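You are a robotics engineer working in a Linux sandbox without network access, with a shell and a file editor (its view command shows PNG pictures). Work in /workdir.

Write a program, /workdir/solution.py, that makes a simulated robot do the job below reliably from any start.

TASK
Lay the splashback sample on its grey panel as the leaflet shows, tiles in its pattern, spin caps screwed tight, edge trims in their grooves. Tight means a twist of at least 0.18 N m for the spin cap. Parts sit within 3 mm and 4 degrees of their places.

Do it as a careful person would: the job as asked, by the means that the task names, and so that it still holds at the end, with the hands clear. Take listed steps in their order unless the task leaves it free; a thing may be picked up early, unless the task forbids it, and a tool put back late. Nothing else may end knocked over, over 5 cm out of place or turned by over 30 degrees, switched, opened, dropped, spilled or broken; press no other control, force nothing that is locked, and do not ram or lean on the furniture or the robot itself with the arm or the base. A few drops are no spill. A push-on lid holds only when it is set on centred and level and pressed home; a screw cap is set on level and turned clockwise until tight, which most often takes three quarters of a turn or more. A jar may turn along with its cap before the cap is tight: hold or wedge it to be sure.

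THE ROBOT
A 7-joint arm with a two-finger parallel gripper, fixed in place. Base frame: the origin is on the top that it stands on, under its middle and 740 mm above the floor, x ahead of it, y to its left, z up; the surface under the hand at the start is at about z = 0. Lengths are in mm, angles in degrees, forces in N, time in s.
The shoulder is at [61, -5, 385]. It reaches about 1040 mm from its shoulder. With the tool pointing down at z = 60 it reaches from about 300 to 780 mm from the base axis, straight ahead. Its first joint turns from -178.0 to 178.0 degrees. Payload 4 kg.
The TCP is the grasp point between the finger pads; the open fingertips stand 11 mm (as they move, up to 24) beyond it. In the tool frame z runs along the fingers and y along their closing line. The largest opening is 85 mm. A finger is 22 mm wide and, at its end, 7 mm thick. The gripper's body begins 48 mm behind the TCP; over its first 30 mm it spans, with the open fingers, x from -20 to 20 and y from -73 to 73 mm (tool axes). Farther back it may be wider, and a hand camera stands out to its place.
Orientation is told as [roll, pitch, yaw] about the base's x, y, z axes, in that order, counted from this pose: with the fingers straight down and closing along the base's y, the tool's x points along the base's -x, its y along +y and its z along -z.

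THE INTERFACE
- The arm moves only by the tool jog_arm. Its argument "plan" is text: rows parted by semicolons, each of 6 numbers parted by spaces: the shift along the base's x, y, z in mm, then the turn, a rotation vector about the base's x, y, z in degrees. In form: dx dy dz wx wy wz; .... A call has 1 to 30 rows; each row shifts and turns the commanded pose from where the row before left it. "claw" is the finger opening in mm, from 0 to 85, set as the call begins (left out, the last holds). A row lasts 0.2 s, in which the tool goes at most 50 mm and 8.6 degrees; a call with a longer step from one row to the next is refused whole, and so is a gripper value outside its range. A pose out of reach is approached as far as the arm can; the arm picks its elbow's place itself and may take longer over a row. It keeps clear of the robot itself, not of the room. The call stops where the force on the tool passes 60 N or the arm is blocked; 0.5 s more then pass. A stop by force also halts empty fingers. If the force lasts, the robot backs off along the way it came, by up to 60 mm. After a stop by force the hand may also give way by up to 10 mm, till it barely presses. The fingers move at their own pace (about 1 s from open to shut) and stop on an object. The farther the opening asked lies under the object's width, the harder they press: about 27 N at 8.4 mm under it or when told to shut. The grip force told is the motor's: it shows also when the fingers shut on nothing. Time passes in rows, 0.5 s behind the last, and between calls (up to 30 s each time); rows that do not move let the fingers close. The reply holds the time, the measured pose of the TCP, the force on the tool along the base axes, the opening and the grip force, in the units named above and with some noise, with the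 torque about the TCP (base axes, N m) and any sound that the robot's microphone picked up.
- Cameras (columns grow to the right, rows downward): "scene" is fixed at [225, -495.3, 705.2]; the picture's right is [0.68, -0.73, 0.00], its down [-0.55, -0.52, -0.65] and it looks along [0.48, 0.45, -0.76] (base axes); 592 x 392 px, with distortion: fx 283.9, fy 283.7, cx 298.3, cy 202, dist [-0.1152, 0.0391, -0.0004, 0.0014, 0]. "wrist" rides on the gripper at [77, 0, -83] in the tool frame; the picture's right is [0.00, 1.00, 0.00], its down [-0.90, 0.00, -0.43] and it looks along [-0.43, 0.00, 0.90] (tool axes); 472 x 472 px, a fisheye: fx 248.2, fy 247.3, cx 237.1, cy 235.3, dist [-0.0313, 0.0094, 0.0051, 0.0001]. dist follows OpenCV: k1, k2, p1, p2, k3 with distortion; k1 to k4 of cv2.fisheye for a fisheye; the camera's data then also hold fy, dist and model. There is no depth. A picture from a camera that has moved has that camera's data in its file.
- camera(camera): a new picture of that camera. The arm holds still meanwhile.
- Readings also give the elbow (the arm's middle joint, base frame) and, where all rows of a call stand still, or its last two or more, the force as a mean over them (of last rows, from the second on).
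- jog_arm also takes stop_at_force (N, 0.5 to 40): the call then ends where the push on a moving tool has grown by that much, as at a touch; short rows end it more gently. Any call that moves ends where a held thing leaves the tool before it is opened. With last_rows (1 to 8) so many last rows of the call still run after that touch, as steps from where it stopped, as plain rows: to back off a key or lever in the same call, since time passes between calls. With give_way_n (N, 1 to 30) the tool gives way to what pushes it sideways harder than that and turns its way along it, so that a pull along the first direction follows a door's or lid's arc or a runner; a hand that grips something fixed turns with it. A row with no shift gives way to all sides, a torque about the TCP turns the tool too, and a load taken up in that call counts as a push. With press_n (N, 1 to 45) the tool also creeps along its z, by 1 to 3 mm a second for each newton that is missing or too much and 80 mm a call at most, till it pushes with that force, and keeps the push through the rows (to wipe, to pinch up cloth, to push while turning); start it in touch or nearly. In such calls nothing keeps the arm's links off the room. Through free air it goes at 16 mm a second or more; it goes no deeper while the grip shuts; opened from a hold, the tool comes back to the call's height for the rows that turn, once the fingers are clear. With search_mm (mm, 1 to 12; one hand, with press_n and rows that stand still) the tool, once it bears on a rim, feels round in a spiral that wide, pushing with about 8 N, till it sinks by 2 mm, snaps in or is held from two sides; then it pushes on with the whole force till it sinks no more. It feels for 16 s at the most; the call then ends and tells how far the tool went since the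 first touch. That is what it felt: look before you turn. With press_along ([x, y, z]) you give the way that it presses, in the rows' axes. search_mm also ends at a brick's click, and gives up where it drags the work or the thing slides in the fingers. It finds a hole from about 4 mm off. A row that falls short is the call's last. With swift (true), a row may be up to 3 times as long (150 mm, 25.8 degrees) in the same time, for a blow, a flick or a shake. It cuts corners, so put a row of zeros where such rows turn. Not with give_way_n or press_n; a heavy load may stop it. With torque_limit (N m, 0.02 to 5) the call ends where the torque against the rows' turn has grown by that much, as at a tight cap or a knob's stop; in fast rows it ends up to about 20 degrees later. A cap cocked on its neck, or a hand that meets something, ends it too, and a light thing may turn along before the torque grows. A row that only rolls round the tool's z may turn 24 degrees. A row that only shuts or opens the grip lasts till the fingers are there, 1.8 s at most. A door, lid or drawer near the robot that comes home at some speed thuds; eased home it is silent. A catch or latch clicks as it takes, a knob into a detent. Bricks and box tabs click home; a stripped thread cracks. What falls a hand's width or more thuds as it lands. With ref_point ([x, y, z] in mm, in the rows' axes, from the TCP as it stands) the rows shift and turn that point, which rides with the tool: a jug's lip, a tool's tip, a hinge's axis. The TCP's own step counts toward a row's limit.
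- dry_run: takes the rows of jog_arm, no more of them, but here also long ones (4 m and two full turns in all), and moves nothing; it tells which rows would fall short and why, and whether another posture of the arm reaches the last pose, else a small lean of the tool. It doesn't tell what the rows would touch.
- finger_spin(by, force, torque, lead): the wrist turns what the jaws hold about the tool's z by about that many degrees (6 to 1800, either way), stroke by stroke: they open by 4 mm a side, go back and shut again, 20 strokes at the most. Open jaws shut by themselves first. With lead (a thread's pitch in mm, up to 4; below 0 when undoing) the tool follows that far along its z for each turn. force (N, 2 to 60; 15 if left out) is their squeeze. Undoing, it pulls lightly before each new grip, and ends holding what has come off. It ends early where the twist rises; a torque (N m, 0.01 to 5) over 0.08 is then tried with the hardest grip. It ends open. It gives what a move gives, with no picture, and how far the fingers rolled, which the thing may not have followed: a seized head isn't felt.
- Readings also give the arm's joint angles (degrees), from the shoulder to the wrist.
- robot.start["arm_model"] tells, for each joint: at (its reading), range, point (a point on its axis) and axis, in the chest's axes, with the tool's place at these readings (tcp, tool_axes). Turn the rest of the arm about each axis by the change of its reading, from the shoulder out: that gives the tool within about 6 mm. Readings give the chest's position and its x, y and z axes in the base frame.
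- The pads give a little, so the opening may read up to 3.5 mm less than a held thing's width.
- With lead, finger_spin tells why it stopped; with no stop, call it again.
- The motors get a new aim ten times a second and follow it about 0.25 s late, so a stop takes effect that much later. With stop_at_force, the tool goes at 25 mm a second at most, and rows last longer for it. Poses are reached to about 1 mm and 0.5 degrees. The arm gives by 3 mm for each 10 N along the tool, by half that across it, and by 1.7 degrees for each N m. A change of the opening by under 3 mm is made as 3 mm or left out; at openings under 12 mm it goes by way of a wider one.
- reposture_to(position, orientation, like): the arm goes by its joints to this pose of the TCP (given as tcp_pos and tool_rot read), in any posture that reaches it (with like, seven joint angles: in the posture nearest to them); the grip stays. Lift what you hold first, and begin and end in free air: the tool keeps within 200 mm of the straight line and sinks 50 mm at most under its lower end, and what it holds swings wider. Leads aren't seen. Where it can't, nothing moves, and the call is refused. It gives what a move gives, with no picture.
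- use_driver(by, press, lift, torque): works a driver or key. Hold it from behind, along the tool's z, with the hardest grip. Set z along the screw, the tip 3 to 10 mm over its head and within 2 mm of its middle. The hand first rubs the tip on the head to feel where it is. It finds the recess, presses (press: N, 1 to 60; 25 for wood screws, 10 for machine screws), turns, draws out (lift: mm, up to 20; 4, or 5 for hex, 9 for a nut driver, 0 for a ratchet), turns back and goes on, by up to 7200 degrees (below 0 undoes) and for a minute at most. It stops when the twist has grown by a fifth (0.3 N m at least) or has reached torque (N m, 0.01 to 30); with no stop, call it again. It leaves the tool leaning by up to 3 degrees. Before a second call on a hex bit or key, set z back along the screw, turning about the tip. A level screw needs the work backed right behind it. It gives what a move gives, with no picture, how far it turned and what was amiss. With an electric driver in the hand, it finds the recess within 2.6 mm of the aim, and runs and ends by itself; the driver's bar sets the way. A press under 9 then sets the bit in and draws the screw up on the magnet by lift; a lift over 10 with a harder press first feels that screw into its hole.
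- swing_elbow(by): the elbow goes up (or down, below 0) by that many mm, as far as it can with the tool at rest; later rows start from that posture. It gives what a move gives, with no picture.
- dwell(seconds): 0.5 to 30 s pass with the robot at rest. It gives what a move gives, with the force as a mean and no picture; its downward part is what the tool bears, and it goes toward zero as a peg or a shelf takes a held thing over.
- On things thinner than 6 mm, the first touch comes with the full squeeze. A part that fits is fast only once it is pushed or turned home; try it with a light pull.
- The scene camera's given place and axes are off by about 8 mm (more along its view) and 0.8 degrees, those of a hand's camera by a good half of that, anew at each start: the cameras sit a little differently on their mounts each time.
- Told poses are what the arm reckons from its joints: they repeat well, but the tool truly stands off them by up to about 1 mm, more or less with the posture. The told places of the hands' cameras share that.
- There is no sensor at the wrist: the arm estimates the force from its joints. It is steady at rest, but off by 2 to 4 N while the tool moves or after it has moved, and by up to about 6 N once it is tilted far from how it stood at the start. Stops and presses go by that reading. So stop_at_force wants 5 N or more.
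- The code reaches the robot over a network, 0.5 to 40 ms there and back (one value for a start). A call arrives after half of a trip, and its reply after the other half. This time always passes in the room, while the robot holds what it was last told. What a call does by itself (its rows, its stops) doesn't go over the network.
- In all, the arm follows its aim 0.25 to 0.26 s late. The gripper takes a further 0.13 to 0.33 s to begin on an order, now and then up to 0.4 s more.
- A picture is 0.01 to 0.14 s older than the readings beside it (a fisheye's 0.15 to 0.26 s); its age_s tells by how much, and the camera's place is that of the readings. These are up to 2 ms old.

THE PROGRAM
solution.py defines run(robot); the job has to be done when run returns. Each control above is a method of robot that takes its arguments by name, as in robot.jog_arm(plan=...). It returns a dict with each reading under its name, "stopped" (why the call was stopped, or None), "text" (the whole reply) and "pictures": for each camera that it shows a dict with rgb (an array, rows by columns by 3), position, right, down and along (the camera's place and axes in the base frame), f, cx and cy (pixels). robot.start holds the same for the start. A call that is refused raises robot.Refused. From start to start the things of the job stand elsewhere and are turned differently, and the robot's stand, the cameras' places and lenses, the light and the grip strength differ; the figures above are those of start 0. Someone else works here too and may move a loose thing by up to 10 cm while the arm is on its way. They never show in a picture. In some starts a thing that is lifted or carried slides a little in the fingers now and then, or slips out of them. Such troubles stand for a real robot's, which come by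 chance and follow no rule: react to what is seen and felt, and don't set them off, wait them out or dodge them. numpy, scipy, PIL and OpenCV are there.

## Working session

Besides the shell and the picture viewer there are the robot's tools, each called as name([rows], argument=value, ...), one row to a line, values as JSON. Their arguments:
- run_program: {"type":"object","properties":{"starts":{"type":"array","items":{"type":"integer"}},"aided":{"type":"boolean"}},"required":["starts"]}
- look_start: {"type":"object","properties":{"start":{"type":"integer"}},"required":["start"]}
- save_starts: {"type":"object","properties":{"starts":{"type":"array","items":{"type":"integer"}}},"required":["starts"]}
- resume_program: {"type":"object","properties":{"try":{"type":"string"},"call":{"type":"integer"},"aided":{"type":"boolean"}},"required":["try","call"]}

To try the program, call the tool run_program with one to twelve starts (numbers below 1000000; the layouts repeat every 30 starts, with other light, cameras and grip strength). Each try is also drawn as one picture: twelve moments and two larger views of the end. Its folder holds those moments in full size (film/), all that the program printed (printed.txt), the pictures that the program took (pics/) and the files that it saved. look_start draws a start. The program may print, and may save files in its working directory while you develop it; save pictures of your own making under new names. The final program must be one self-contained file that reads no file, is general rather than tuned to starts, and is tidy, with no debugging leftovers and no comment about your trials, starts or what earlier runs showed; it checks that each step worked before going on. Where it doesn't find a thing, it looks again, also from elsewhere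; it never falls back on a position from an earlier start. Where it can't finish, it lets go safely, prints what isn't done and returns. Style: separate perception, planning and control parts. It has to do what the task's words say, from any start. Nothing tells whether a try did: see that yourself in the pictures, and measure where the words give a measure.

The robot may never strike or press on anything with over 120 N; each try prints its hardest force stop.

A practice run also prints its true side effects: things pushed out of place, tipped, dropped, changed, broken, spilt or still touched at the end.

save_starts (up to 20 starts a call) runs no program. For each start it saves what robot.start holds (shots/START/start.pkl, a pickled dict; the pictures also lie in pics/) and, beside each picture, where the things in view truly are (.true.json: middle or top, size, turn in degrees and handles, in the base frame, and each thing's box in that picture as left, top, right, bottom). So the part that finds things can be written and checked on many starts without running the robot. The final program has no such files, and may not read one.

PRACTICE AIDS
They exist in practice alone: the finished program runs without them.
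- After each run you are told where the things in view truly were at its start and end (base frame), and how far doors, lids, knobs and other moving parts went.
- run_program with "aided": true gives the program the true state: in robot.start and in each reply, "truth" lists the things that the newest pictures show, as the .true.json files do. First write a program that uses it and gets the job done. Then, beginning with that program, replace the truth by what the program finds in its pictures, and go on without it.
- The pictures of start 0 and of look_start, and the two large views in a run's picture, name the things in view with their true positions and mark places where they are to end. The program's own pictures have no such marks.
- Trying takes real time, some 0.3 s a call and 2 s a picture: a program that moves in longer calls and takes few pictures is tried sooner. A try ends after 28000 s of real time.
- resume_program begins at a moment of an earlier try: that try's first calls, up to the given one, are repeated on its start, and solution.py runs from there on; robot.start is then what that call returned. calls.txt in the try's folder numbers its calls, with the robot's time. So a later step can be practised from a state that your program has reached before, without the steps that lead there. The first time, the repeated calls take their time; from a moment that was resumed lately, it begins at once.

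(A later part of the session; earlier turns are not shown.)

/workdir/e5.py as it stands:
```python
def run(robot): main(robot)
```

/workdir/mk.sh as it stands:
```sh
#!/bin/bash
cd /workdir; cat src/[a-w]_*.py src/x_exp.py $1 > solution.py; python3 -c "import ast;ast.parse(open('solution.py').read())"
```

```bash
cd /workdir && cat src/n_plan.py src/p_arm.py src/x_exp.py src/z_run.py
```

```text
PICK_RISE, EASY, REGRASP = 50.0, 9.0, 4.0       # the last two are costs: of a plain transfer, and of putting a part down on the way
UPRIGHT, ON_END = [np.eye(3)], [turn(Y, 90), turn(Y, -90)]
TIPPED = [turn(axis, tip) for axis in (X, Y) for tip in (-55, -28, 28, 55)]     # a tile that is let go so falls flat on its back


class Planner:
    """Chooses how to take a part so that it can also be set down where it has to go."""

    def __init__(self, router):
        self.router, self.kinematics, self.room = router, router.kinematics, router.room

    def plausible(self, tools):
        """A quick test of tool poses: the wrist is within reach and well above the table, and the jaws are not on edge."""
        wrist = tools[:, :3, 3] - self.kinematics.hand * tools[:, :3, 2]
        reach = np.linalg.norm(wrist - self.kinematics.shoulder, axis=1)
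        return (wrist[:, 2] > 150) & (tools[:, 2, 2] < -0.1) & (np.abs(tools[:, 2, 1]) < 0.55) \
            & (reach > 225) & (reach < self.kinematics.upper + self.kinematics.fore)

    def reach(self, tools, ways, near):
        """For each tool pose the cost of getting there from the end of its way, and the posture at that end."""
        cost, postures, usable = np.full(len(tools), np.inf), np.zeros((len(tools), 7)), self.plausible(tools)
        if usable.any():
            ends = tools.copy()
            ends[:, :3, 3] += ways
            (low, low_strain), (high, high_strain) = (self.kinematics.postures(T[usable]) for T in (tools, ends))
            travel = np.abs(high - np.broadcast_to(near, postures.shape)[usable, None]) @ JOINT_COST
            total = np.maximum(low_strain, high_strain) + travel + (np.abs(high - low).max(2) / 25) ** 3
            pick = np.arange(len(total)), total.argmin(1)
            links = self.kinematics.links(np.r_[low[pick], high[pick]])
            room = np.min([box.distance(links).min(1) for box in self.room.furniture()], 0).reshape(2, -1).min(0)
            cost[usable], postures[usable] = np.where(room > ARM_RADIUS + 20, total[pick], np.inf), high[pick]
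        return cost, postures

    @staticmethod
    def ways(tools, rise, tall):
        """The hand comes down in the plane of its pads; to a part that stands on end it comes along its fingers."""
        ways = Z - tools[:, :3, 1] * tools[:, 2, 1, None]
        return np.where(np.reshape(tall, (-1, 1)), -tools[:, :3, 2] * 70, ways * rise / np.maximum(ways[:, 2:], 0.5))

    def stop(self, part, width, tool, way, posture, extras, least):
        """The stop with the widest opening, by one of the extras, that leaves the hand room, and its cost; None if there is no room."""
        obstacles = self.room.obstacles(part)
        for extra in extras:
            opening = min(85, round(width + extra))
            points = apply(tool, np.r_[hand_points(opening, 5.0), hand_points(round(width), 8.0)])
            tips = points[:, 2] < tool[2, 3] + 5
            room = min(clearance(points[tips] if tips.any() else points, obstacles, 5),
                       *(clearance(points[~tips] + way * share, obstacles, 9) - 4 for share in (0, 0.5, 1)))
            if room >= least:
                return Stop(tool, way, posture, opening), (5 - room) / 5 + (extras[0] - extra) / 12
        return None, np.inf

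    def picks(self, part, T, near, grasps=None):
        """The ways to take the part from the pose T, as (cost, grasp, stop)."""
        rising = np.concatenate([apply(shifted(T, Z * rise), part.shape.points) for rise in (8, 30, PICK_RISE)])
        above = ROBOT_STAND + [box for other in self.room.loose() if other is not part for box in other.boxes()]
        if clearance(rising, above) < -2:
            return []
        grasps = grasps or grasps_of(part.shape)
        tools = T @ np.array([grasp.H for grasp in grasps])
        ways = self.ways(tools, PICK_RISE, part.shape.stands_tall(T))
        costs, postures = self.reach(tools, ways, near)
        found = []
        for n in np.flatnonzero(np.isfinite(costs)):
            stop, tightness = self.stop(part, grasps[n].width, tools[n], ways[n], postures[n], (22, 12, 7), 1.0)
            tried = sum(np.all(np.less(apart(grasps[n].H, other.H), (10, 15))) for other in part.tried)
            found += [(costs[n] + lean_of(tools[n]) / 20 + tightness + grasps[n].cost + 1.5 * tried, grasps[n], stop)] if stop else []
        return found

    def transfers(self, part, picks, goal, count=1):
        """The cheapest few transfers to different targets of the goal that begin with one of the picks."""
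        picks = [pick for pick in picks if pick[1].exact or not goal.slot]
        if not picks or not len(goal.targets):
            return []
        tools = np.concatenate([goal.tools(goal.targets, grasp) for _, grasp, _ in picks])
        which, where = np.divmod(np.arange(len(tools)), len(goal.targets))
        drop = tools[:, 2, 3] - np.concatenate([goal.targets @ grasp.H for _, grasp, _ in picks])[:, 2, 3]
        costs = np.array([cost for cost, _, _ in picks])[which] + goal.costs[where] + drop / 3 + lean_of(tools) / (10 if goal.slot else 20)
        likely = [n for n in np.argsort(costs + 1e3 * ~self.plausible(tools))[:1500]]
        tools, which, where = tools[likely], which[likely], where[likely]
        ways = self.ways(tools, goal.rise, np.array([part.shape.stands_tall(T) for T in goal.targets])[where])
        extra, postures = self.reach(tools, ways, np.array([stop.posture for _, _, stop in picks])[which])
        costs, best = costs[likely] + extra, {}
        for n in np.argsort(costs)[:min(200, np.isfinite(costs).sum())]:
            if sum(other.cost <= costs[n] for other in best.values()) >= count:
                break
            if where[n] not in best or costs[n] < best[where[n]].cost:
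                _, grasp, pick = picks[which[n]]
                place, tightness = self.stop(part, grasp.width, tools[n], ways[n], postures[n], (10, 6) if goal.slot else (16, 8), 0.2)
                if place and (where[n] not in best or costs[n] + tightness < best[where[n]].cost):
                    best[where[n]] = Transfer(part, grasp, pick, place, goal, goal.targets[where[n]], costs[n] + tightness)
        return sorted(best.values(), key=lambda transfer: transfer.cost)[:count]

    def parking(self, part, turns):
        """A goal of free level places at a handy distance, with the part turned in one of the given ways."""
        heights, shape, targets = self.room.heights(part), part.shape, []
        spots = apply(self.room.leaflet, lattice(range(-450, 451, 25), range(-375, -24, 25), [0]))
        handy, count = (570, 7) if shape.stands_tall(pose(R=turns[0])) else (480, 4)
        costs = np.abs(np.hypot(*spots[:, :2].T) - handy) / 80 + np.linalg.norm(spots - part.middle, axis=1) / 500
        for R, yaw in itertools.product(turns, range(0, 360, 30)):
            heading, chosen = flat_pose(0, 0, 0, yaw + yaw_of(self.room.leaflet)), []
            for margin in (40, 20):
                under = heights(spots[:, None] + Box(heading, (np.ptp(shape.points @ R.T, axis=0) / 2 + margin) * (1, 1, 0)).surface(9.0))
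                level = (np.ptp(under, axis=1) < 0.5) & (under[:, 0] <= TRAY_TOP)
                for n in np.flatnonzero(level)[np.argsort(costs[level])]:
                    if len(chosen) < count and all(np.linalg.norm(spots[n] - spots[m]) > 70 for m in chosen):
                        chosen.append(n)
                        targets.append((shape.resting(heading[:3, :3] @ R, *spots[n, :2], under[n, 0]), costs[n] + (40 - margin) / 20))
        return Goal(targets, PICK_RISE)

    def unloading(self, part, grasp, here):
        """A goal at which a part can be put down as it is held: in one of the usual ways, or else so that it sinks as little as can be."""
        hanging = [turn(Y, lean) @ TOOL_DOWN @ grasp.H[:3, :3].T for lean in range(-70, 71, 10)]
        hanging.sort(key=lambda R: (R @ part.shape.middle)[2] - np.min(part.shape.points @ R[2]) - 20 * R[2, 2])
        usual = [ON_END, UPRIGHT] if part.shape.ends else [UPRIGHT, TIPPED] if part.shape is TILE else [UPRIGHT]
        goals = (self.parking(part, turns) for turns in usual + [[R] for R in hanging])
        return next((goal for goal in goals if self.transfers(part, [(0, grasp, here)], goal)), None)

    def retaking(self, part, targets, near):
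        """For each pose of a part that is not upright, a rough cost of taking it so that it can be turned upright."""
        grasps = grasp_family([pose(Z * TRIM_HEIGHT)], 12, [(0, 7, 0)], (-20, 20)) if part.shape.ends else grasps_of(part.shape)
        holds = np.array([grasp.H for grasp in grasps if grasp.cost < 0.6 and grasp.H[2, 2] < -0.55])
        tools = (targets[:, None] @ holds).reshape(-1, 4, 4)
        ways = self.ways(tools, PICK_RISE, len(targets) and part.shape.stands_tall(targets[0]))
        return self.reach(tools, ways, near)[0].reshape(-1, len(holds)).min(1, initial=50)

    def direct(self, part, T, goal, near):
        exact = [grasp for grasp in grasps_of(part.shape) if grasp.exact]
        return next(iter(self.transfers(part, self.picks(part, T, near, exact), goal)), None)

    def next_transfer(self, part, goal, near):
        """The transfer that brings the part to the goal or, if that is awkward, to where it can be taken better; None if there is none."""
        best, is_trim = self.direct(part, part.T, goal, near), bool(part.shape.ends)
        if best and best.cost < EASY:
            return best
        picks, places = self.picks(part, part.T, near), self.parking(part, ON_END if is_trim else UPRIGHT)
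        if is_trim:
            places.costs += self.retaking(part, places.targets, near)
        for step in self.transfers(part, picks, places, 6 if is_trim else 2):
            then = self.direct(part, step.target, goal, step.place.posture)
            cost = REGRASP * (1 + 2 * is_trim) + 0.3 * step.cost + then.cost if then else np.inf
            if cost < (best.cost if best else np.inf):
                best = step._replace(cost=cost)
        if not best and part.shape is CAP and part.T[2, 2] < -0.5:      # upside down: a quarter turn comes first
            best = next(iter(self.transfers(part, picks, self.parking(part, ON_END))), None)
        return best

    def aside(self, part, near):
        """A transfer that just brings the part into the open, a tile face up if it can; None if there is none."""
        picks, as_it_lies = self.picks(part, part.T, near), [part.shape.resting_turn(part.T)]
        for turns in (UPRIGHT, TIPPED, ON_END, as_it_lies) if part.shape is TILE else (as_it_lies,):
            places = self.parking(part, turns)
            if part.shape in (POST, CAP) and abs(turns[0][2, 2]) < 0.5:
                places.costs += self.retaking(part, places.targets, near)
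            for step in self.transfers(part, picks, places):
                return step
        return None

    def shove(self, part, near, least):
        """A push from the side with the shut fingertips, after which there are so many ways to take the part; None if there is none."""
        points, obstacles = apply(part.T, part.shape.points), self.room.obstacles(part)
        room = min(clearance(points + Z * 2.5, obstacles), 1) - 0.7
        directions = [turn(Z, yaw_of(part.T) + heading) @ X for heading in range(0, 360, 30 if part.shape in (POST, CAP) else 90)]
        directions.sort(key=lambda direction: abs(np.hypot(*(part.middle + direction * 40)[:2]) - 480))
        for distance, direction in itertools.product((20, 40, 70, 110) if least else (35,), directions):
            if any(clearance(points + Z * 2.5 + direction * step, obstacles) < room for step in range(4, distance + 1, 4)) \
                    or least and len(self.picks(part, shifted(part.T, direction * distance), near)) < least:
                continue
            in_line = points[np.abs((points - part.middle) @ np.cross(Z, direction)) < 9]
            for height in np.arange(in_line[:, 2].min() + 2.5, in_line[:, 2].max() - 1, 2):
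                back = np.min((in_line[in_line[:, 2] > height] - part.middle) @ direction)
                stop = self.push(part, np.r_[(part.middle + direction * back)[:2], height], direction, 5, near, distance)
                if stop:
                    return Shove(part, stop, direction * (5 + distance))
        return None

    def freeing(self, parts, near):
        """A step that makes room round one of the parts: it or a neighbour is carried off, or else shoved; None if there is none."""
        points = np.concatenate([apply(part.T, part.shape.points) for part in parts])
        gaps = {other: clearance(points + Z * 100, [box.moved(pose(Z * 100)) for box in other.boxes()]) for other in self.room.loose()}
        close = sorted((other for other in gaps if other not in parts and gaps[other] < 16), key=gaps.get)
        steps = itertools.chain((self.aside(part, near) for part in parts + close),
                                (self.shove(part, near, least) for least in (9, 0) for part in parts + close))
        return next(filter(None, steps), None)

    def next_step(self, slot, near):
        """The next transfer or shove toward filling the slot; None if there is none. What lies loose on the panel is seen to first."""
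        room, goal = self.room, slot.goal(self.room.panel)
        for part in filter(room.on_panel, room.loose()):
            step = (part.kind == slot.kind and self.next_transfer(part, goal, near)) or self.aside(part, near)
            if step or clearance(apply(room.panel @ slot.local, slot.shape.points), part.boxes()) < 0:
                return step or self.freeing([part], near)
        parts = room.loose(slot.kind)
        easiest = min(filter(None, (self.direct(part, part.T, goal, near) for part in parts)), key=lambda plan: plan.cost, default=None)
        steps = (self.next_transfer(part, goal, near) for part in ([easiest.part] if easiest else parts))
        return next(filter(None, steps), None) or (self.freeing(parts, near) if parts else None)

    def strokes(self, cap, near):
        """How to turn a cap that will sit at the pose `cap`: the stop at which each stroke begins, and the stroke's angle."""
        options = list(itertools.product(grasp_family([pose(Z * CAP_HEIGHT)], 27.3, [(0, 13, 0)], (0, -8, 8, -16, 16, -24, 24, -32, 32, -40, 40)),
                                         range(0, 180, 15), (120, 90, 60)))
        tools = np.array([[cap @ flat_pose(0, 0, 0, yaw - sweep * share) @ grasp.H for share in (0, 0, 0.33, 0.67, 1)] for grasp, yaw, sweep in options])
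        tools[:, 0, 2, 3] += PICK_RISE
        q, strain = (a.reshape(tools.shape[:2] + a.shape[1:]) for a in self.kinematics.postures(tools))
        jumps = np.abs(np.diff(q, axis=1)) / (25, 25, 25, 25, 35, 25, 65)
        total = strain.max(1) + np.sum(jumps.max(3) ** 3, 1) + np.abs(q[:, 0] - near) @ JOINT_COST
        costs = total.min(1) + lean_of(tools[:, 1]) / 5 + np.array([(120 - sweep) / 40 for _, _, sweep in options])
        for n in np.argsort(costs)[:np.isfinite(costs).sum()]:
            posture, on_post = q[n, 0, total[n].argmin()], [part for part in self.room.parts if np.hypot(*(part.T - cap)[:2, 3]) < 6]
            stops = [self.stop(on_post, 27.3, tool, Z * PICK_RISE, posture, (10,), 2.0)[0] for tool in tools[n, 1:]]
            if all(stops):
                return stops[0], options[n][2]
        return None, 0

    def push(self, part, point, direction, run_up, near, onward=0):
        """The stop from which the shut fingertips, moved by run_up along the direction, just reach the point; None if there is none.

        From there they must also have room to go on by the distance `onward`.
        """
        heading, options = yaw_of(part.T) if direction[2] else np.degrees(np.arctan2(direction[1], direction[0])), []
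        for yaw, ahead, aside in itertools.product((0, 90, 180, 270), (0, -15, -30, 15, 30), (0, -15, 15, -30, 30, -45, 45)):
            R = turn(Z, heading) @ turn(Y, -ahead) @ turn(X, aside) @ turn(Z, yaw) @ TOOL_DOWN
            points = hand_points(0, 2.0) @ R.T
            points = points[points[:, 2] < points[:, 2].min() + TILE_HEIGHT - 2.5]
            front = points[points @ direction > np.max(points @ direction) - 0.3].mean(0)
            options.append(pose(point - direction * run_up - np.r_[front[:2], points[:, 2].min()], R))
        tools = np.array(options)
        costs, postures = self.reach(tools, Z * PICK_RISE, near)
        costs += lean_of(tools) / 8
        for n in np.argsort(costs)[:np.isfinite(costs).sum()]:
            stop, _ = self.stop(None, 0, tools[n], Z * PICK_RISE, postures[n], (0,), 1.0)
            ends = np.array([shifted(tools[n], direction * step) for step in np.linspace(run_up, run_up + onward, onward // 15 + 1 + bool(onward))])
            if stop and np.isfinite(self.kinematics.postures(ends)[1].min(1)).all() \
                    and all(self.stop(part, 0, end, stop.way, stop.posture, (0,), 0.0)[0] for end in ends):
                return stop
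        return None


# ========================================================================= control

class Trouble(Exception):
    """A step did not go as planned."""


class Arm:
    """The robot's controls. `aim` is the commanded pose, to which the rows of a jog add.

    `part` is what the hand holds and `grasp` how; every move checks that it is still there.
    """

    def __init__(self, robot, router):
        self.robot, self.router, self.state = robot, router, robot.start
        self.aim, self.optics = self.tool, Optics()
        self.part = self.grasp = None
        self.came_from = self.tool[:3, 3]

    @property
    def tool(self):
        return pose(self.state["tcp_pos"], Rotation.from_euler("xyz", self.state["tool_rot"], degrees=True).as_matrix() @ TOOL_DOWN)

    @property
    def joints(self):
        return np.array(self.state["joint angles"], float)

    @property
    def gap(self):
        return float(np.clip(self.state["finger_gap"], 0, 85))

    @property
    def body(self):
        """Points on the hand and on what it holds, in the tool frame."""
        hand = hand_points(round(self.gap), 11.0)
        return np.r_[hand, apply(inverse(self.grasp.H), self.part.shape.points[::3])] if self.part else hand

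    def command(self, name, **arguments):
        """Run a control; returns why it was stopped, or None."""
        self.came_from = self.tool[:3, 3]
        self.state = getattr(self.robot, name)(**arguments)
        if self.state["stopped"]:
            self.aim = self.tool
        if self.part and self.gap < self.grasp.width - 4:
            self.router.room.forget(self.part)
            self.part = None
            raise Trouble("the part slipped out of the fingers")
        return self.state["stopped"]

    def follow(self, poses, step=20.0, turn_step=6.0, **options):
        """Move through the poses in straight lines, by at most so much a row; returns why it was stopped, or None."""
        rows = []
        for a, b in zip([self.aim] + poses, poses):
            distance, angle = apart(a, b)
            count = int(max(distance / step, angle / turn_step) + 0.999) or 1
            rows += [(difference(a, b) / count, between(a, b, (k + 1) / count)) for k in range(count)]
        for first in range(0, len(rows), 30):
            batch = rows[first:first + 30]
            self.aim = batch[-1][1]
            stopped = self.command("jog_arm", plan=";".join(" ".join("%.3f" % v for v in row) for row, _ in batch), **options)
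            if stopped:
                return stopped
        return None

    def move(self, *poses, step=15.0):
        if self.follow(list(poses), step):
            raise Trouble("the hand was stopped")

    def home_in(self, T):
        """Come down to the pose T, always by the same way, so that the joints' lag can be made up for."""
        aim = T
        for _ in range(4):
            self.move(nudged(aim, np.array([2, 2, 7, 0, 0, 1.0])), shifted(aim, Z * 5), aim, step=4.0)
            error = difference(self.tool, T)
            if np.linalg.norm(error[:2]) < 0.25 and abs(error[5]) < 0.15:
                return
            aim = nudged(aim, error)

    def feel(self, way, force=7.0, step=3.0):
        """Move along the way; returns whether the tool met something. A stop counts if a second push gets no farther."""
        end, stopped_at = shifted(self.aim, way), None
        while self.follow([end], step, stop_at_force=force):
            if stopped_at is not None and apart(stopped_at, self.tool)[0] < 2:
                return True
            stopped_at = self.tool
        return False

    def wiggle_in(self):
        """Press down and feel round in a spiral till the held part sinks; then take the pressure off."""
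        self.command("jog_arm", plan="0 0 0 0 0 0;0 0 0 0 0 0", press_n=12.0, search_mm=3.0, press_along=[0, 0, -1])
        self.aim = self.tool

    def grip(self, gap):
        self.follow([self.aim], claw=float(np.clip(gap, 0, 85)))

    def let_go(self, gap):
        self.part = None
        self.grip(gap)

    def travel(self, postures):
        """Go by the joints to the first of the postures to which there is a clear way."""
        for goal in itertools.islice(postures, 5):
            route = self.router.route(self.joints, goal, self.body)
            try:
                for q in route or []:
                    self.aim = self.router.kinematics.forward(q[None])[0][0]
                    angles = Rotation.from_matrix(self.aim[:3, :3] @ TOOL_DOWN).as_euler("xyz", degrees=True)
                    if self.command("reposture_to", position=self.aim[:3, 3].tolist(), orientation=angles.tolist(), like=q.tolist()):
                        raise Trouble("the arm was stopped on its way")
            except self.robot.Refused:
                self.aim = self.tool
                continue
            if route is not None:
                return
        raise Trouble("there is no clear way")

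    def look(self):
        self.command("dwell", seconds=0.5)
        return View(self.robot.camera(camera="wrist")["pictures"]["wrist"], self.tool, round(self.gap), self.optics)

    def look_at(self, point, height, yaws=None):
        self.travel(self.router.viewpoints(np.array(point, float), height, self.joints, self.body, yaws))
        return self.look()

import re, pickle, time, traceback, base64, zlib
LOG=[]; TAG=['']; OUT=open('trace.txt','w'); NCALL=[0]
def trace(*a):
    print('#',*[('%.2f'%x if isinstance(x,(float,np.floating)) else x) for x in a],file=OUT,flush=True)
def look(self):
    self.command("dwell", seconds=0.5)
    o=self.robot.camera(camera="wrist"); NCALL[0]+=1
    LOG.append(dict(pic=o['pictures']['wrist'],state={k:v for k,v in self.state.items() if k not in('pictures','truth')},tag=TAG[0],truth=o.get('truth'),call=NCALL[0]))
    print('   pic',len(LOG)-1,file=OUT)
    return View(o["pictures"]["wrist"], self.tool, round(self.gap), self.optics)
Arm.look=look
_command=Arm.command
def command(self,name,**k):
    NCALL[0]+=1
    try: r=_command(self,name,**k)
    except self.robot.Refused as e:
        print('   REFUSED',name,np.round(k.get('position',0)),np.round(k.get('like',0)),e,file=OUT); raise
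    s=self.state; extra=[l for l in s['text'].split('\n') if l.split(':')[0].strip() not in ('t','tcp_pos','tool_rot','force','torque','finger_gap','grip_force','joint angles','elbow','chest position','chest axes','')]
    if name!='dwell' or 'heard' in s['text']: print('  ',NCALL[0],name[:4],s['t'],s['tcp_pos'],s['tool_rot'],'F',s['force'],'M',s['torque'][2],'g',s['finger_gap'],s['grip_force'],np.round(s['joint angles']).astype(int).tolist() if name[0]=='r' else '',{a:b for a,b in k.items() if a not in('plan','position','orientation','like')} or '',r or '',re.sub(r'joints allow.*?\]|mean force.*?\]|the commanded pose.*?got\.?','',' '.join(extra))[:420],file=OUT,flush=True)
    return r
Arm.command=command
np.set_printoptions(precision=2,suppress=True,linewidth=170)
def snap(job):
    r=job.room
    return dict(panel=r.panel,leaflet=r.leaflet,trays=[T for _,T in r.trays],parts=[(p.kind,p.T,p.score,p.slot and p.slot.name) for p in r.parts],mount=job.arm.optics.mount,grey=job.arm.optics.grey,kinds=[s.kind for s in job.slots],call=NCALL[0],aim=job.arm.aim)
PAT={(-1, -1): 'green', (-1, 0): 'cream', (-1, 1): 'blue', (0, -1): 'cream', (0, 0): 'blue', (0, 1): 'green', (1, -1): 'blue', (1, 0): 'green', (1, 1): 'cream'}
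def restore(job,S):
    r=job.room; r.panel,r.leaflet,r.unexplored=S['panel'],S['leaflet'],0.0; r.trays=list(zip((TILE_TRAY,PARTS_TRAY),S['trays'])); job.slots=slots_for(PAT)
    job.arm.optics.mount,job.arm.optics.grey=S['mount'],S['grey']; job.arm.aim=S['aim']; NCALL[0]=S['call']; r.parts=[]
    for k,T,sc,sl in S['parts']:
        p=Part(k,T,sc); p.slot=next((s for s in job.slots if s.name==sl),None); r.parts.append(p)
SNAPS={}
def dump(job):
    pickle.dump(dict(log=LOG,snaps=SNAPS,**snap(job)),open('log.pkl','wb'))

def true_near(p,name=""):
    name="tile" if name in COLOURS else name
    tr=LOG[-1].get('truth') or []
    c=[t for t in tr if name in t['name']]
    if not c: return None
    t=min(c,key=lambda t:np.linalg.norm(np.array(t['centre'])-p)); return 'T%s y%d t%d'%(t['centre'],t['yaw'],t['tilt']) if np.linalg.norm(np.array(t['centre'])-p)<60 else None
def resumed(robot,call=None):
    st=dict(robot.start); st.update(SNAP['start'])
    class P:
        start=st; Refused=robot.Refused
        def __getattr__(s,n): return getattr(robot,n)
    if 'tcp_pos' not in st: st.update({k:v for k,v in robot.dwell(seconds=0.5).items() if k!='pictures'})
    job=Job(P()); restore(job,SNAP)
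    if call: job.arm.aim=job.arm.tool; NCALL[0]=call
    return job
def mark(job,slot):
    name=slot.name if slot else 'end'; TAG[0]=name; SNAPS.setdefault(name,snap(job)); SNAPS[NCALL[0]]=snap(job); trace('=====',name,NCALL[0])
def main(robot,job=None):
    try:
        if job: job.assemble()
        else:
            job=Job(robot); TAG[0]='high'; job.find_work(); TAG[0]='cal'; job.calibrate(); TAG[0]='survey'; job.survey(); prepare(job); job.assemble()
    except Trouble as t: print('Giving up',t); trace('GIVING UP',t)
    except Exception: traceback.print_exc(file=OUT); print(traceback.format_exc()[-200:])
    try: job.finish()
    except Exception: traceback.print_exc(file=OUT); print(traceback.format_exc()[-200:])
    dump(job)
def prepare(job): pass


def run(robot):
    job = Job(robot)
    try:
        job.work()
    except Trouble as trouble:
        print(f"Giving up: {trouble}.")
    job.finish()
```

```bash
cd /workdir && sed -n 1,250p src/r_job.py
```

```text
# ========================================================================= the job

SURVEY = ((-300, -290), (-430, -130), (-290, -60), (0, -290), (260, -330), (410, -280), (300, -140), (440, -50), (300, 10))
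FARTHER = ((-430, -300), (-330, 60), (-120, -150), (120, -150), (130, -320), (540, -170), (300, -440), (-330, -440), (420, 100), (-480, 30))
THREAD, CAP_WIDTH, TWIST = 3.0, 27.3, 0.35      # the cap's pitch and width, and the torque in N m at which its last strokes end
PATIENCE = 20                                   # steps for one place


class Job:
    def __init__(self, robot):
        self.room = Room()
        router = Router(Kinematics(robot.start), self.room)
        self.planner, self.arm = Planner(router), Arm(robot, router)
        self.slots, self.taken_from = [], None

    # ---- getting to know the bench

    def find_work(self):
        """Find the panel and the leaflet, and read the pattern."""
        arm, room = self.arm, self.room
        arm.follow([shifted(arm.aim, Z * max(0, 340 - arm.aim[2, 3]))], claw=85.0)
        for bearing in (0, 40, -40, 80, -80):
            panel, score = find_panel([arm.look_at(turn(Z, bearing) @ X * 370, 430)])
            if score < SURE:
                continue
            views = []
            for x, y in ((-70, 70), (90, 70), (100, 140), (-20, 0)):
                views.append(arm.look_at(apply(panel, (x, y, -PANEL_TOP)), 400))
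                panel, score = calibrate(views, panel)
                if score < SURE:
                    break
                leaflet, score = find_leaflet(views, panel)
                pattern = read_pattern(views, leaflet)
                if len(views) > 1 and score > SURE and pattern:
                    room.panel, room.leaflet, room.unexplored, self.slots = panel, leaflet, 64.0, slots_for(pattern)
                    return
        raise Trouble("the panel and the leaflet were not found")

    def calibrate(self):
        arm, room = self.arm, self.room
        stations = ((60, 0, 0), (40, -20, -45), (0, 20, -90), (-40, -20, -135), (-60, 0, 180))
        views = [arm.look_at(apply(room.panel, (x, y, 0)), 165, [yaw_of(room.panel) + yaw]) for x, y, yaw in stations]
        room.panel, score = calibrate(views, room.panel)
        arm.optics.grey = chroma(shade(views, apply(room.panel, lattice(range(-140, 141, 10), range(-70, 71, 10), [0]))))
        trace("calibrate", score, difference(np.eye(4), arm.optics.mount), room.panel[:3, 3], yaw_of(room.panel))

    def survey(self):
        arm, room = self.arm, self.room
        heading = yaw_of(room.leaflet)
        views = [arm.look_at(apply(room.leaflet, (x, y, 0)), 270, [heading, heading + 180]) for x, y in SURVEY]
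        room.trays = [(shape, find_tray(shape, views, room.leaflet, side)[0]) for shape, side in ((TILE_TRAY, -1), (PARTS_TRAY, 1))]
        review(views, room)
        room.unexplored = 0.0
        trace("survey", {k: room.missing(k) for k in KIT if room.missing(k)})

    def look_around(self, point, height=210.0):
        """Two pictures of the point, from different sides."""
        first = self.arm.look_at(point + Z * 10, height)
        side = unit(np.cross(Z, point)) * 45
        return [first, self.arm.look_at(point + side * np.sign(side @ (point - first.pose[:3, 3]) + 1e-6), height - 30, [yaw_of(first.tool) + d for d in (90, 270)])]

    def examine(self, part):
        """Look closely at a part, a trim from its sides and ends; returns whether it is there. If not, it is forgotten."""
        part.studied = True
        if part.shape.ends:
            end, point = part.shape.points[:, 0].max() + 40, part.middle + Z * 5
            stations = [(yaw_of(part.T) + turned, distance) for turned, distance in ((0, end), (90, 55), (180, end), (270, 55))]
            there = study(part, [self.arm.look_at(point - turn(Z, yaw) @ X * distance, 155, [yaw]) for yaw, distance in stations], self.room)
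        else:
            there = track(part, self.look_around(part.middle, 170), self.room)
        trace("examined", part.kind, there, part.score, part.middle, tilt_of(part.T), true_near(part.middle, part.kind.split()[-1]))
        if not there:
            self.room.forget(part)
        return there

    def inspect(self):
        """Look at the sample: find the panel if it has been moved, and take note of the parts that are no longer in their places."""
        room = self.room
        views = [self.arm.look_at(apply(room.panel, (x, 0, 0)), 215) for x in (-70, 70, 0)]
        panel, score = track_panel(views, room)
        if score < SURE:
            raise Trouble("the panel is not in sight")
        room.move_panel(panel)
        review(views, room)
        for part in [part for part in room.parts if part.slot and part.kind != "cap"]:
            if not (track(part, views, room) and part.slot.holds(part.T, room.panel)):
                trace("DOUBT", part.slot.name, part.slot.offset(part.T, room.panel))
                part.T = room.panel @ part.slot.local
                if self.examine(part) and not part.slot.holds(part.T, room.panel, 1.15):
                    trace("OUT", part.slot.name, part.slot.offset(part.T, room.panel))
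                    part.slot = None
            if part.slot:
                part.T = room.panel @ part.slot.local

    def find(self, kind):
        """Make sure that a loose part of the kind is known, looking farther and farther from where the hand is."""
        room, here = self.room, self.arm.tool[:3, 3] * (1, 1, 0)
        stations = sorted(apply(room.leaflet, [(x, y, 0) for x, y in SURVEY + FARTHER]), key=lambda point: np.linalg.norm(point - here))
        for point in stations:
            if room.missing(kind) <= 0 or room.loose(kind):
                return
            review(self.look_around(point, 250), room)
        room.phantoms.clear()

    # ---- taking and putting down

    def pick(self, plan):
        """Take the part, after a close look at it; returns the plan as it stands after that look."""
        arm, room, planner, part = self.arm, self.room, self.planner, plan.part
        arm.grip(85)
        views = [] if part.shape.ends else [arm.look_at(part.middle, 180, [yaw_of(plan.pick.tool) + 180 + d for d in (45, -45)])]
        for _ in range(3):
            arm.travel([plan.pick.posture])
            views.append(arm.look())
            before = part.T
            if not (track(part, views[-1:], room) and track(part, views, room)):
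                room.forget(part)
                raise Trouble(f"the {part.shape.name} is no longer where it was")
            trace("pick", part.kind, part.middle, tilt_of(part.T), part.score, difference(before, part.T), true_near(part.middle, part.kind.split()[-1]))
            same = planner.transfers(part, planner.picks(part, part.T, arm.joints, [plan.grasp]), plan.goal)
            plan = next(iter(same or planner.transfers(part, planner.picks(part, part.T, arm.joints), plan.goal)), None)
            if not plan:
                raise Trouble(f"the {part.shape.name} cannot be taken as planned")
            if np.abs(plan.pick.posture - arm.joints).max() < 12:
                break
        part.tried, part.studied = part.tried + [plan.grasp], False
        arm.grip(plan.pick.opening)
        arm.move(shifted(plan.pick.tool, plan.pick.way))
        arm.feel(-plan.pick.way, 9.0, 5.0)
        if apart(arm.tool, plan.pick.tool)[0] > 3.5:
            raise Trouble(f"the fingers met something on their way to the {part.shape.name}")
        arm.grip(0)
        if arm.gap < 2 or arm.gap > plan.grasp.width + 2.5:
            if arm.gap < 2 and part.paint == "grey" and room.on_panel(part):
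                room.phantoms.append(part)
            if part in room.phantoms or part.shape.stands_tall(part.T):
                room.forget(part)
            raise Trouble(f"the fingers did not shut on the {part.shape.name}")
        if arm.gap < plan.grasp.width - 2.5:        # held by some edge: that will do to bring it into the open
            plan = plan._replace(grasp=plan.grasp._replace(width=arm.gap, exact=False), goal=planner.parking(part, [part.shape.resting_turn(part.T)]))
            if arm.feel(Z * 6, 6.0, 2.0):
                raise Trouble(f"the fingers hold something other than the {part.shape.name}")
        room.parts.remove(part)
        arm.part, arm.grasp, self.taken_from, part.tried = part, plan.grasp, part.T, []
        arm.move(shifted(arm.aim, Z * 12), shifted(arm.aim, plan.pick.way + Z * 5), step=8.0)
        return plan

    def sight(self):
        """Look at the held part; returns the picture and whether the part has moved in the fingers."""
        arm, view = self.arm, self.arm.look()
        H, score = in_hand(arm.part, arm.grasp.H, view)
        distance, angle = apart(inverse(H), inverse(arm.grasp.H))
        trace("sight", score, difference(inverse(arm.grasp.H), inverse(H)))
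        if score > 0.7 * SURE:
            arm.grasp = arm.grasp._replace(H=H)
        arm.part.T = view.tool @ inverse(arm.grasp.H)
        return view, score > 0.7 * SURE and (distance > 5 or angle > 4)

    def carry(self, goal):
        """Bring the held part to the start of its way down to the goal; returns that transfer and a picture from there."""
        arm = self.arm
        self.sight()
        for _ in range(3):
            here = Stop(arm.tool, None, arm.joints, arm.gap)
            plans = self.planner.transfers(arm.part, [(0, arm.grasp, here)], goal, 3)
            if not plans:
                break
            arm.travel(plan.place.posture for plan in plans)
            view, moved = self.sight()
            if not moved:
                return min(plans, key=lambda plan: np.abs(plan.place.posture - arm.joints).max()), view
        raise Trouble(f"the {arm.part.shape.name} cannot be put down as it is held")

    def release(self, stop):
        """Let go of the held part where it is and draw back; returns the part."""
        arm, part = self.arm, self.arm.part
        part.T = arm.tool @ inverse(arm.grasp.H)
        self.room.parts.append(part)
        arm.let_go(stop.opening)
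        arm.move(shifted(arm.aim, stop.way), step=8.0)
        arm.grip(85)
        return part

    def put_down(self, goal):
        """Set the held part on a free place. If it cannot rest as it is held, see where it falls."""
        arm = self.arm
        plan, _ = self.carry(goal)
        arm.move(shifted(plan.target @ arm.grasp.H, Z * 28))
        self.sight()
        arm.move(shifted(plan.target @ arm.grasp.H, Z * 22), step=6.0)
        arm.feel(-Z * 32, 6.0, 2.0)
        part = self.release(plan.place)
        if part.shape.slope(plan.target) > 2 or abs(part.T[2, 3] - plan.target[2, 3]) > 6:
            self.room.forget(part)
            review(self.look_around(part.middle * (1, 1, 0)), self.room)
        else:
            part.T = shifted(plan.target, (part.T - plan.target)[:3, 3] * (1, 1, 0))
        trace("put down", part.kind, part.middle, true_near(part.middle))

    def poke(self, stop, way, force):
        """From the stop, push along the way with the shut fingertips, and draw back."""
        arm = self.arm
        arm.grip(0)
        arm.travel([stop.posture])
        arm.move(shifted(stop.tool, Z * 20))
        arm.home_in(stop.tool)
        arm.feel(way, force, 1.5)
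        arm.move(stop.tool, shifted(stop.tool, stop.way), step=8.0)
        arm.grip(85)

    def shove(self, plan):
        """Push a part to where it can be taken."""
        part, before = plan.part, plan.part.T
        if not self.examine(part) or np.linalg.norm(part.middle - apply(before, part.shape.middle)) > 2.5:
            return
        self.poke(plan.stop, plan.way, 10.0)
        self.room.forget(part)
        review(self.look_around(part.middle + plan.way), self.room)
        trace("shoved", part.kind, plan.way, [(p.middle.round(1), true_near(p.middle)) for p in self.room.loose(part.kind)])

    # ---- fitting parts into the sample

    def aim_at(self, view):
        """The panel's pose as the picture shows it. Part and panel are measured in one picture, so that the camera's errors cancel."""
        panel, score = track_panel([view], self.room, [box.grown(1.5) for box in self.arm.part.boxes()])
        trace("panel", score, difference(self.room.panel, panel))
        if score < 0.7 * SURE:
            raise Trouble("the panel is no longer where it was")
        self.room.move_panel(panel)
        return panel

    def hover(self, slot):
        """Bring the held part over its place, following the panel if it has been moved; returns the transfer, and its target on the panel."""
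        for _ in range(3):
            before = self.room.panel
            plan, view = self.carry(slot.goal(before))
            self.aim_at(view)
            if apart(before @ slot.local, self.room.panel @ slot.local)[0] < 8:
                return plan, inverse(before) @ plan.target
        raise Trouble("the panel does not keep its place")

    def take_aim(self, slot, local):
        """Measure the held part against the panel from close by.

        A trim hides its groove, so it is set down beside it. That also levels it and tells how deep it sits in the fingers.
        """
        arm = self.arm
        arm.move(shifted(self.room.panel @ slot.aside @ local @ arm.grasp.H, Z * (slot.entry + 9)))
```

```bash
cd /workdir && sed -n 251,480p src/r_job.py
```

```text
        if not slot.shape.ends:
            self.aim_at(self.sight()[0])
            return
        if not arm.feel(-Z * (slot.entry + 20), 9.0, 2.0):
            raise Trouble("the trim does not meet the panel")
        view, before = arm.look(), arm.grasp.H
        arm.part.T = view.tool @ inverse(before)
        arm.grasp = arm.grasp._replace(H=on_tongue(arm.part, before, view, self.aim_at(view)))
        trace("touch", difference(inverse(before), inverse(arm.grasp.H)), (view.tool @ inverse(arm.grasp.H))[:3, 3], true_near(arm.part.middle, "trim"))
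        arm.move(shifted(arm.aim, Z * 6), step=4.0)

    def lower(self, slot, seat):
        """Lower the held part till the tool is at the seat or is stopped; returns how high it stays, and whether feeling round made it sink."""
        arm = self.arm
        arm.feel(Z * (seat[2, 3] - arm.tool[2, 3] - (0 if slot.cell[1] else 2.5)))
        first = arm.tool[2, 3] - seat[2, 3]
        if slot.shape is POST and first > 1.2:
            arm.wiggle_in()
        height = arm.tool[2, 3] - seat[2, 3]
        trace("lowered", first, height, difference(arm.tool, seat))
        return height, first - height > 3.5

    def insert(self, slot):
        """Fit the held part into its place, and let go of it."""
        arm, room = self.arm, self.room
        plan, local = self.hover(slot)
        for count, (x, y, yaw) in enumerate(slot.tries):
            self.take_aim(slot, local)
            target = room.panel @ local
            off = np.r_[(room.panel @ slot.local)[:2, :2] @ (x, y), slot.entry + 3, 0, 0, yaw]
            arm.home_in(nudged(target, off) @ arm.grasp.H)
            height, sank = self.lower(slot, plan.goal.tools(target, arm.grasp))
            self.sight()
            trace("inserted", slot.offset(arm.part.T, room.panel), true_near(arm.part.middle, slot.name.split()[-1]))
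            if slot.shape is CAP and height < 6:
                arm.move(shifted(arm.aim, Z * (slot.entry + 15)), step=6.0)
                arm.grasp = arm.grasp._replace(H=pose(Z * CAP_HEIGHT, turn(Y, 180)) @ arm.grasp.H)
                raise Trouble("the cap does not catch on the thread: it is upside down")
            nearly = height < 11 and slot.within_reach(arm.part.T, room.panel) if slot.shape is TILE else slot.shape is POST and count > 1 and height < 8
            if -5 < height < slot.slack or sank or nearly:
                self.check(self.release(plan.place), slot)
                return
            arm.move(shifted(arm.aim, Z * max(5, slot.entry + 9 - height)), step=6.0)
        raise Trouble(f"the {slot.name} does not go in")

    def check(self, part, slot):
        """Look at a part that has just been let go of in the sample."""
        arm, room = self.arm, self.room
        if slot.shape is CAP:
            self.cap_height(part, slot)
            return
        before = part.T
        part.T = min(lookalikes(part.shape, room.panel @ slot.local), key=lambda T: apart(T, before)[1])
        views = [arm.look(), arm.look_at(part.middle + unit(np.cross(Z, arm.tool[:3, 0])) * 40, 150, [yaw_of(arm.tool) + d for d in (90, 270)])]
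        panel, score = track_panel(views, room)
        if score > SURE:
            room.move_panel(panel)
        if not (self.examine(part) if part.shape.ends else track(part, views, room, [before])):
            room.forget(part)
            raise Trouble(f"the {slot.name} is not in its place")
        trace("RESULT", slot.name, part.score, slot.offset(part.T, room.panel), part.middle, true_near(part.middle, slot.name.split()[-1]))

    def align(self, part, slot):
        """Push a tile that lies nearly in its place till it sits well."""
        for _ in range(5):
            push = slot.within_reach(part.T, self.room.panel) and slot.correction(part.T, self.room.panel)
            stop = push and self.planner.push(part, *push, self.arm.joints)
            trace("nudge", push, stop and lean_of(stop.tool))
            if not stop:
                return
            _, direction, run_up = push
            self.poke(stop, direction * run_up, 16.0 if direction[2] else 8.0)
            self.check(part, slot)

    def cap_height(self, part, slot):
        """How high the cap stands above the tiles, by a picture; its pose is brought up to date."""
        view, seat = self.arm.look(), self.room.panel @ slot.local
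        guesses = search(CAP, [seat], lattice((-1.5, 0, 1.5), (-1.5, 0, 1.5), np.arange(-2, slot.entry + 3)), [view], 1, "red")
        T, score = best_fit(CAP, guesses, [view], free=np.eye(6)[:3], stiffness=np.array([1, 1, 0.02]))
        trace("cap", score, T[:3, 3] - seat[:3, 3])
        if score < 0.7 * SURE:
            raise Trouble("the cap is not on its post")
        part.T = T
        return T[2, 3] - seat[2, 3]

    def stroke(self, start, centre, sweep, opening, **limit):
        """Turn the cap by one stroke and go back with open fingers; returns how far it was turned."""
        def along(angle):
            return flat_pose(*(centre - Z * THREAD * angle / 360), -angle) @ inverse(pose(centre)) @ start

        arm = self.arm
        arm.grip(0)
        if abs(arm.gap - CAP_WIDTH) > 2.5:
            raise Trouble("the fingers did not shut on the cap")
        stopped = arm.follow([along(a) for a in np.linspace(0, sweep, sweep // 6 + 1)[1:]], turn_step=8.0, **limit)
        turned = float(np.clip(-difference(start, arm.aim)[5], 0, sweep - 1)) if stopped else sweep
        trace("stroke", turned, arm.state["torque"])
        arm.grip(opening)
        arm.follow([along(a) for a in np.linspace(turned, 0, int(turned / 7.5) + 2)[1:]], turn_step=8.0)
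        return turned

    def tighten(self, part, slot):
        """Turn the cap clockwise till it is down on the tiles, and either resists twice in a row or has been turned well past that."""
        arm, seat = self.arm, self.room.panel @ slot.local
        stop, sweep = self.planner.strokes(seat, arm.joints)
        if not stop:
            raise Trouble("the cap is out of reach for turning")
        arm.grip(stop.opening + 8)
        arm.travel([stop.posture])
        arm.move(shifted(stop.tool, Z * 12))
        arm.home_in(stop.tool)
        start, centre = arm.aim, seat[:3, 3] + (arm.aim - stop.tool)[:3, 3]
        height = self.cap_height(part, slot)
        for _ in range(6):
            last = height < 6
            left, resisted = 360 * (height + 2.5 if last else min(height - 4, 2 * THREAD)) / THREAD, 0
            while left > 0 and resisted < 2:
                turned = self.stroke(start, centre, sweep, stop.opening, **{"torque_limit": TWIST} if last else {})
                left, resisted = left - turned, resisted + 1 if turned < sweep else 0
            height = self.cap_height(part, slot)
            if last and height < 3:
                arm.grip(stop.opening + 8)
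                arm.move(shifted(arm.aim, stop.way))
                part.T = seat
                return
        raise Trouble("the cap does not go down")

    # ---- the job, step by step

    def advance(self, slot):
        """Take one step toward filling the slot."""
        room = self.room
        for part in room.loose(slot.kind):
            if slot.within_reach(part.T, room.panel):
                if slot.shape is CAP:
                    self.tighten(part, slot)
                if slot.shape is TILE:
                    self.align(part, slot)
                if slot.holds(part.T, room.panel):
                    part.T, part.slot = room.panel @ slot.local, slot
                    return
        self.find(slot.kind)
        for part in room.loose():
            if part.shape.ends and not part.studied and not part.shape.stands_tall(part.T) and (part.kind == slot.kind or room.on_panel(part)):
                return self.examine(part)
        plan = self.planner.next_step(slot, self.arm.joints)
        if not plan:
            raise Trouble(f"no {slot.shape.name} was found that can be taken")
        if isinstance(plan, Shove):
            return self.shove(plan)
        trace("plan", plan.cost, "slot" if plan.goal.slot else "park", lean_of(plan.pick.tool), lean_of(plan.place.tool), plan.grasp.width)
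        plan = self.pick(plan)
        return self.insert(slot) if plan.goal.slot else self.put_down(plan.goal)

    def free_hand(self):
        """Put down what is held, or else open the fingers, and draw the hand up."""
        arm = self.arm
        if arm.part:
            arm.follow([shifted(arm.aim, Z * max(0, 85 - apply(arm.tool, arm.body)[:, 2].min()))], 10.0)
            self.sight()
            goal = self.planner.unloading(arm.part, arm.grasp, Stop(arm.tool, None, arm.joints, arm.gap))
            self.put_down(goal or Goal([(self.taken_from, 0)], PICK_RISE))
        arm.grip(min(85, arm.gap + 10))
        arm.follow([shifted(arm.aim, Z * max(0, 110 - arm.tool[2, 3]))], 10.0)
        arm.grip(85)

    def recover(self):
        """After some trouble: free the hand, and see how things lie around it and, while a part is lost, back along its last way."""
        room, here, back = self.room, self.arm.tool[:3, 3], self.arm.came_from
        points = np.linspace(here, back, int(np.linalg.norm(here - back) / 130 + 1.5)) * (1, 1, 0)
        self.free_hand()
        for point in points:
            views = self.look_around(point)
            track_trays(views, room, point)
            review(views, room)
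            if not room.dropped:
                break
        if PANEL.boxes[0].moved(room.panel).distance(points).min() < 80:
            self.inspect()

    def open_slots(self):
        return [slot for slot in self.slots if not any(part.slot is slot for part in self.room.parts)]

    def work(self):
        self.find_work()
        self.calibrate()
        self.survey()
        self.assemble()

    def assemble(self):
        steps, troubled, inspected = collections.Counter(), False, False
        while self.open_slots() or not inspected:
            slot = next(iter(self.open_slots()), None)
            steps[slot] += 1
            if steps[slot] > PATIENCE:
                raise Trouble("too many tries")
            mark(self, slot)
            try:
                if troubled:
                    troubled = False
                    self.recover()
                elif not slot or (slot.kind == "cap" and slot.name.startswith("far left") and steps[slot] == 1):
                    self.inspect()
                    inspected = not slot
                else:
                    self.advance(slot)
            except (Trouble, self.arm.robot.Refused) as trouble:
                print(f"{slot.name if slot else 'last look'}: {trouble}")
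                trace("TROUBLE", trouble)
                troubled = True

    def finish(self):
        """Leave the hand empty and clear of the work, and tell what is not done."""
        for _ in range(3):
            try:
                self.free_hand()
                break
            except Trouble as trouble:
                print(f"letting go: {trouble}")
        undone = [slot.name for slot in self.open_slots()] if self.slots else ["the whole sample"]
        print("Not done: " + ", ".join(undone) + "." if undone else "The sample is laid.")
```

```bash
cd /workdir && ./mk.sh e5.py && cp -r src src_018
```

```text
(no output)
```

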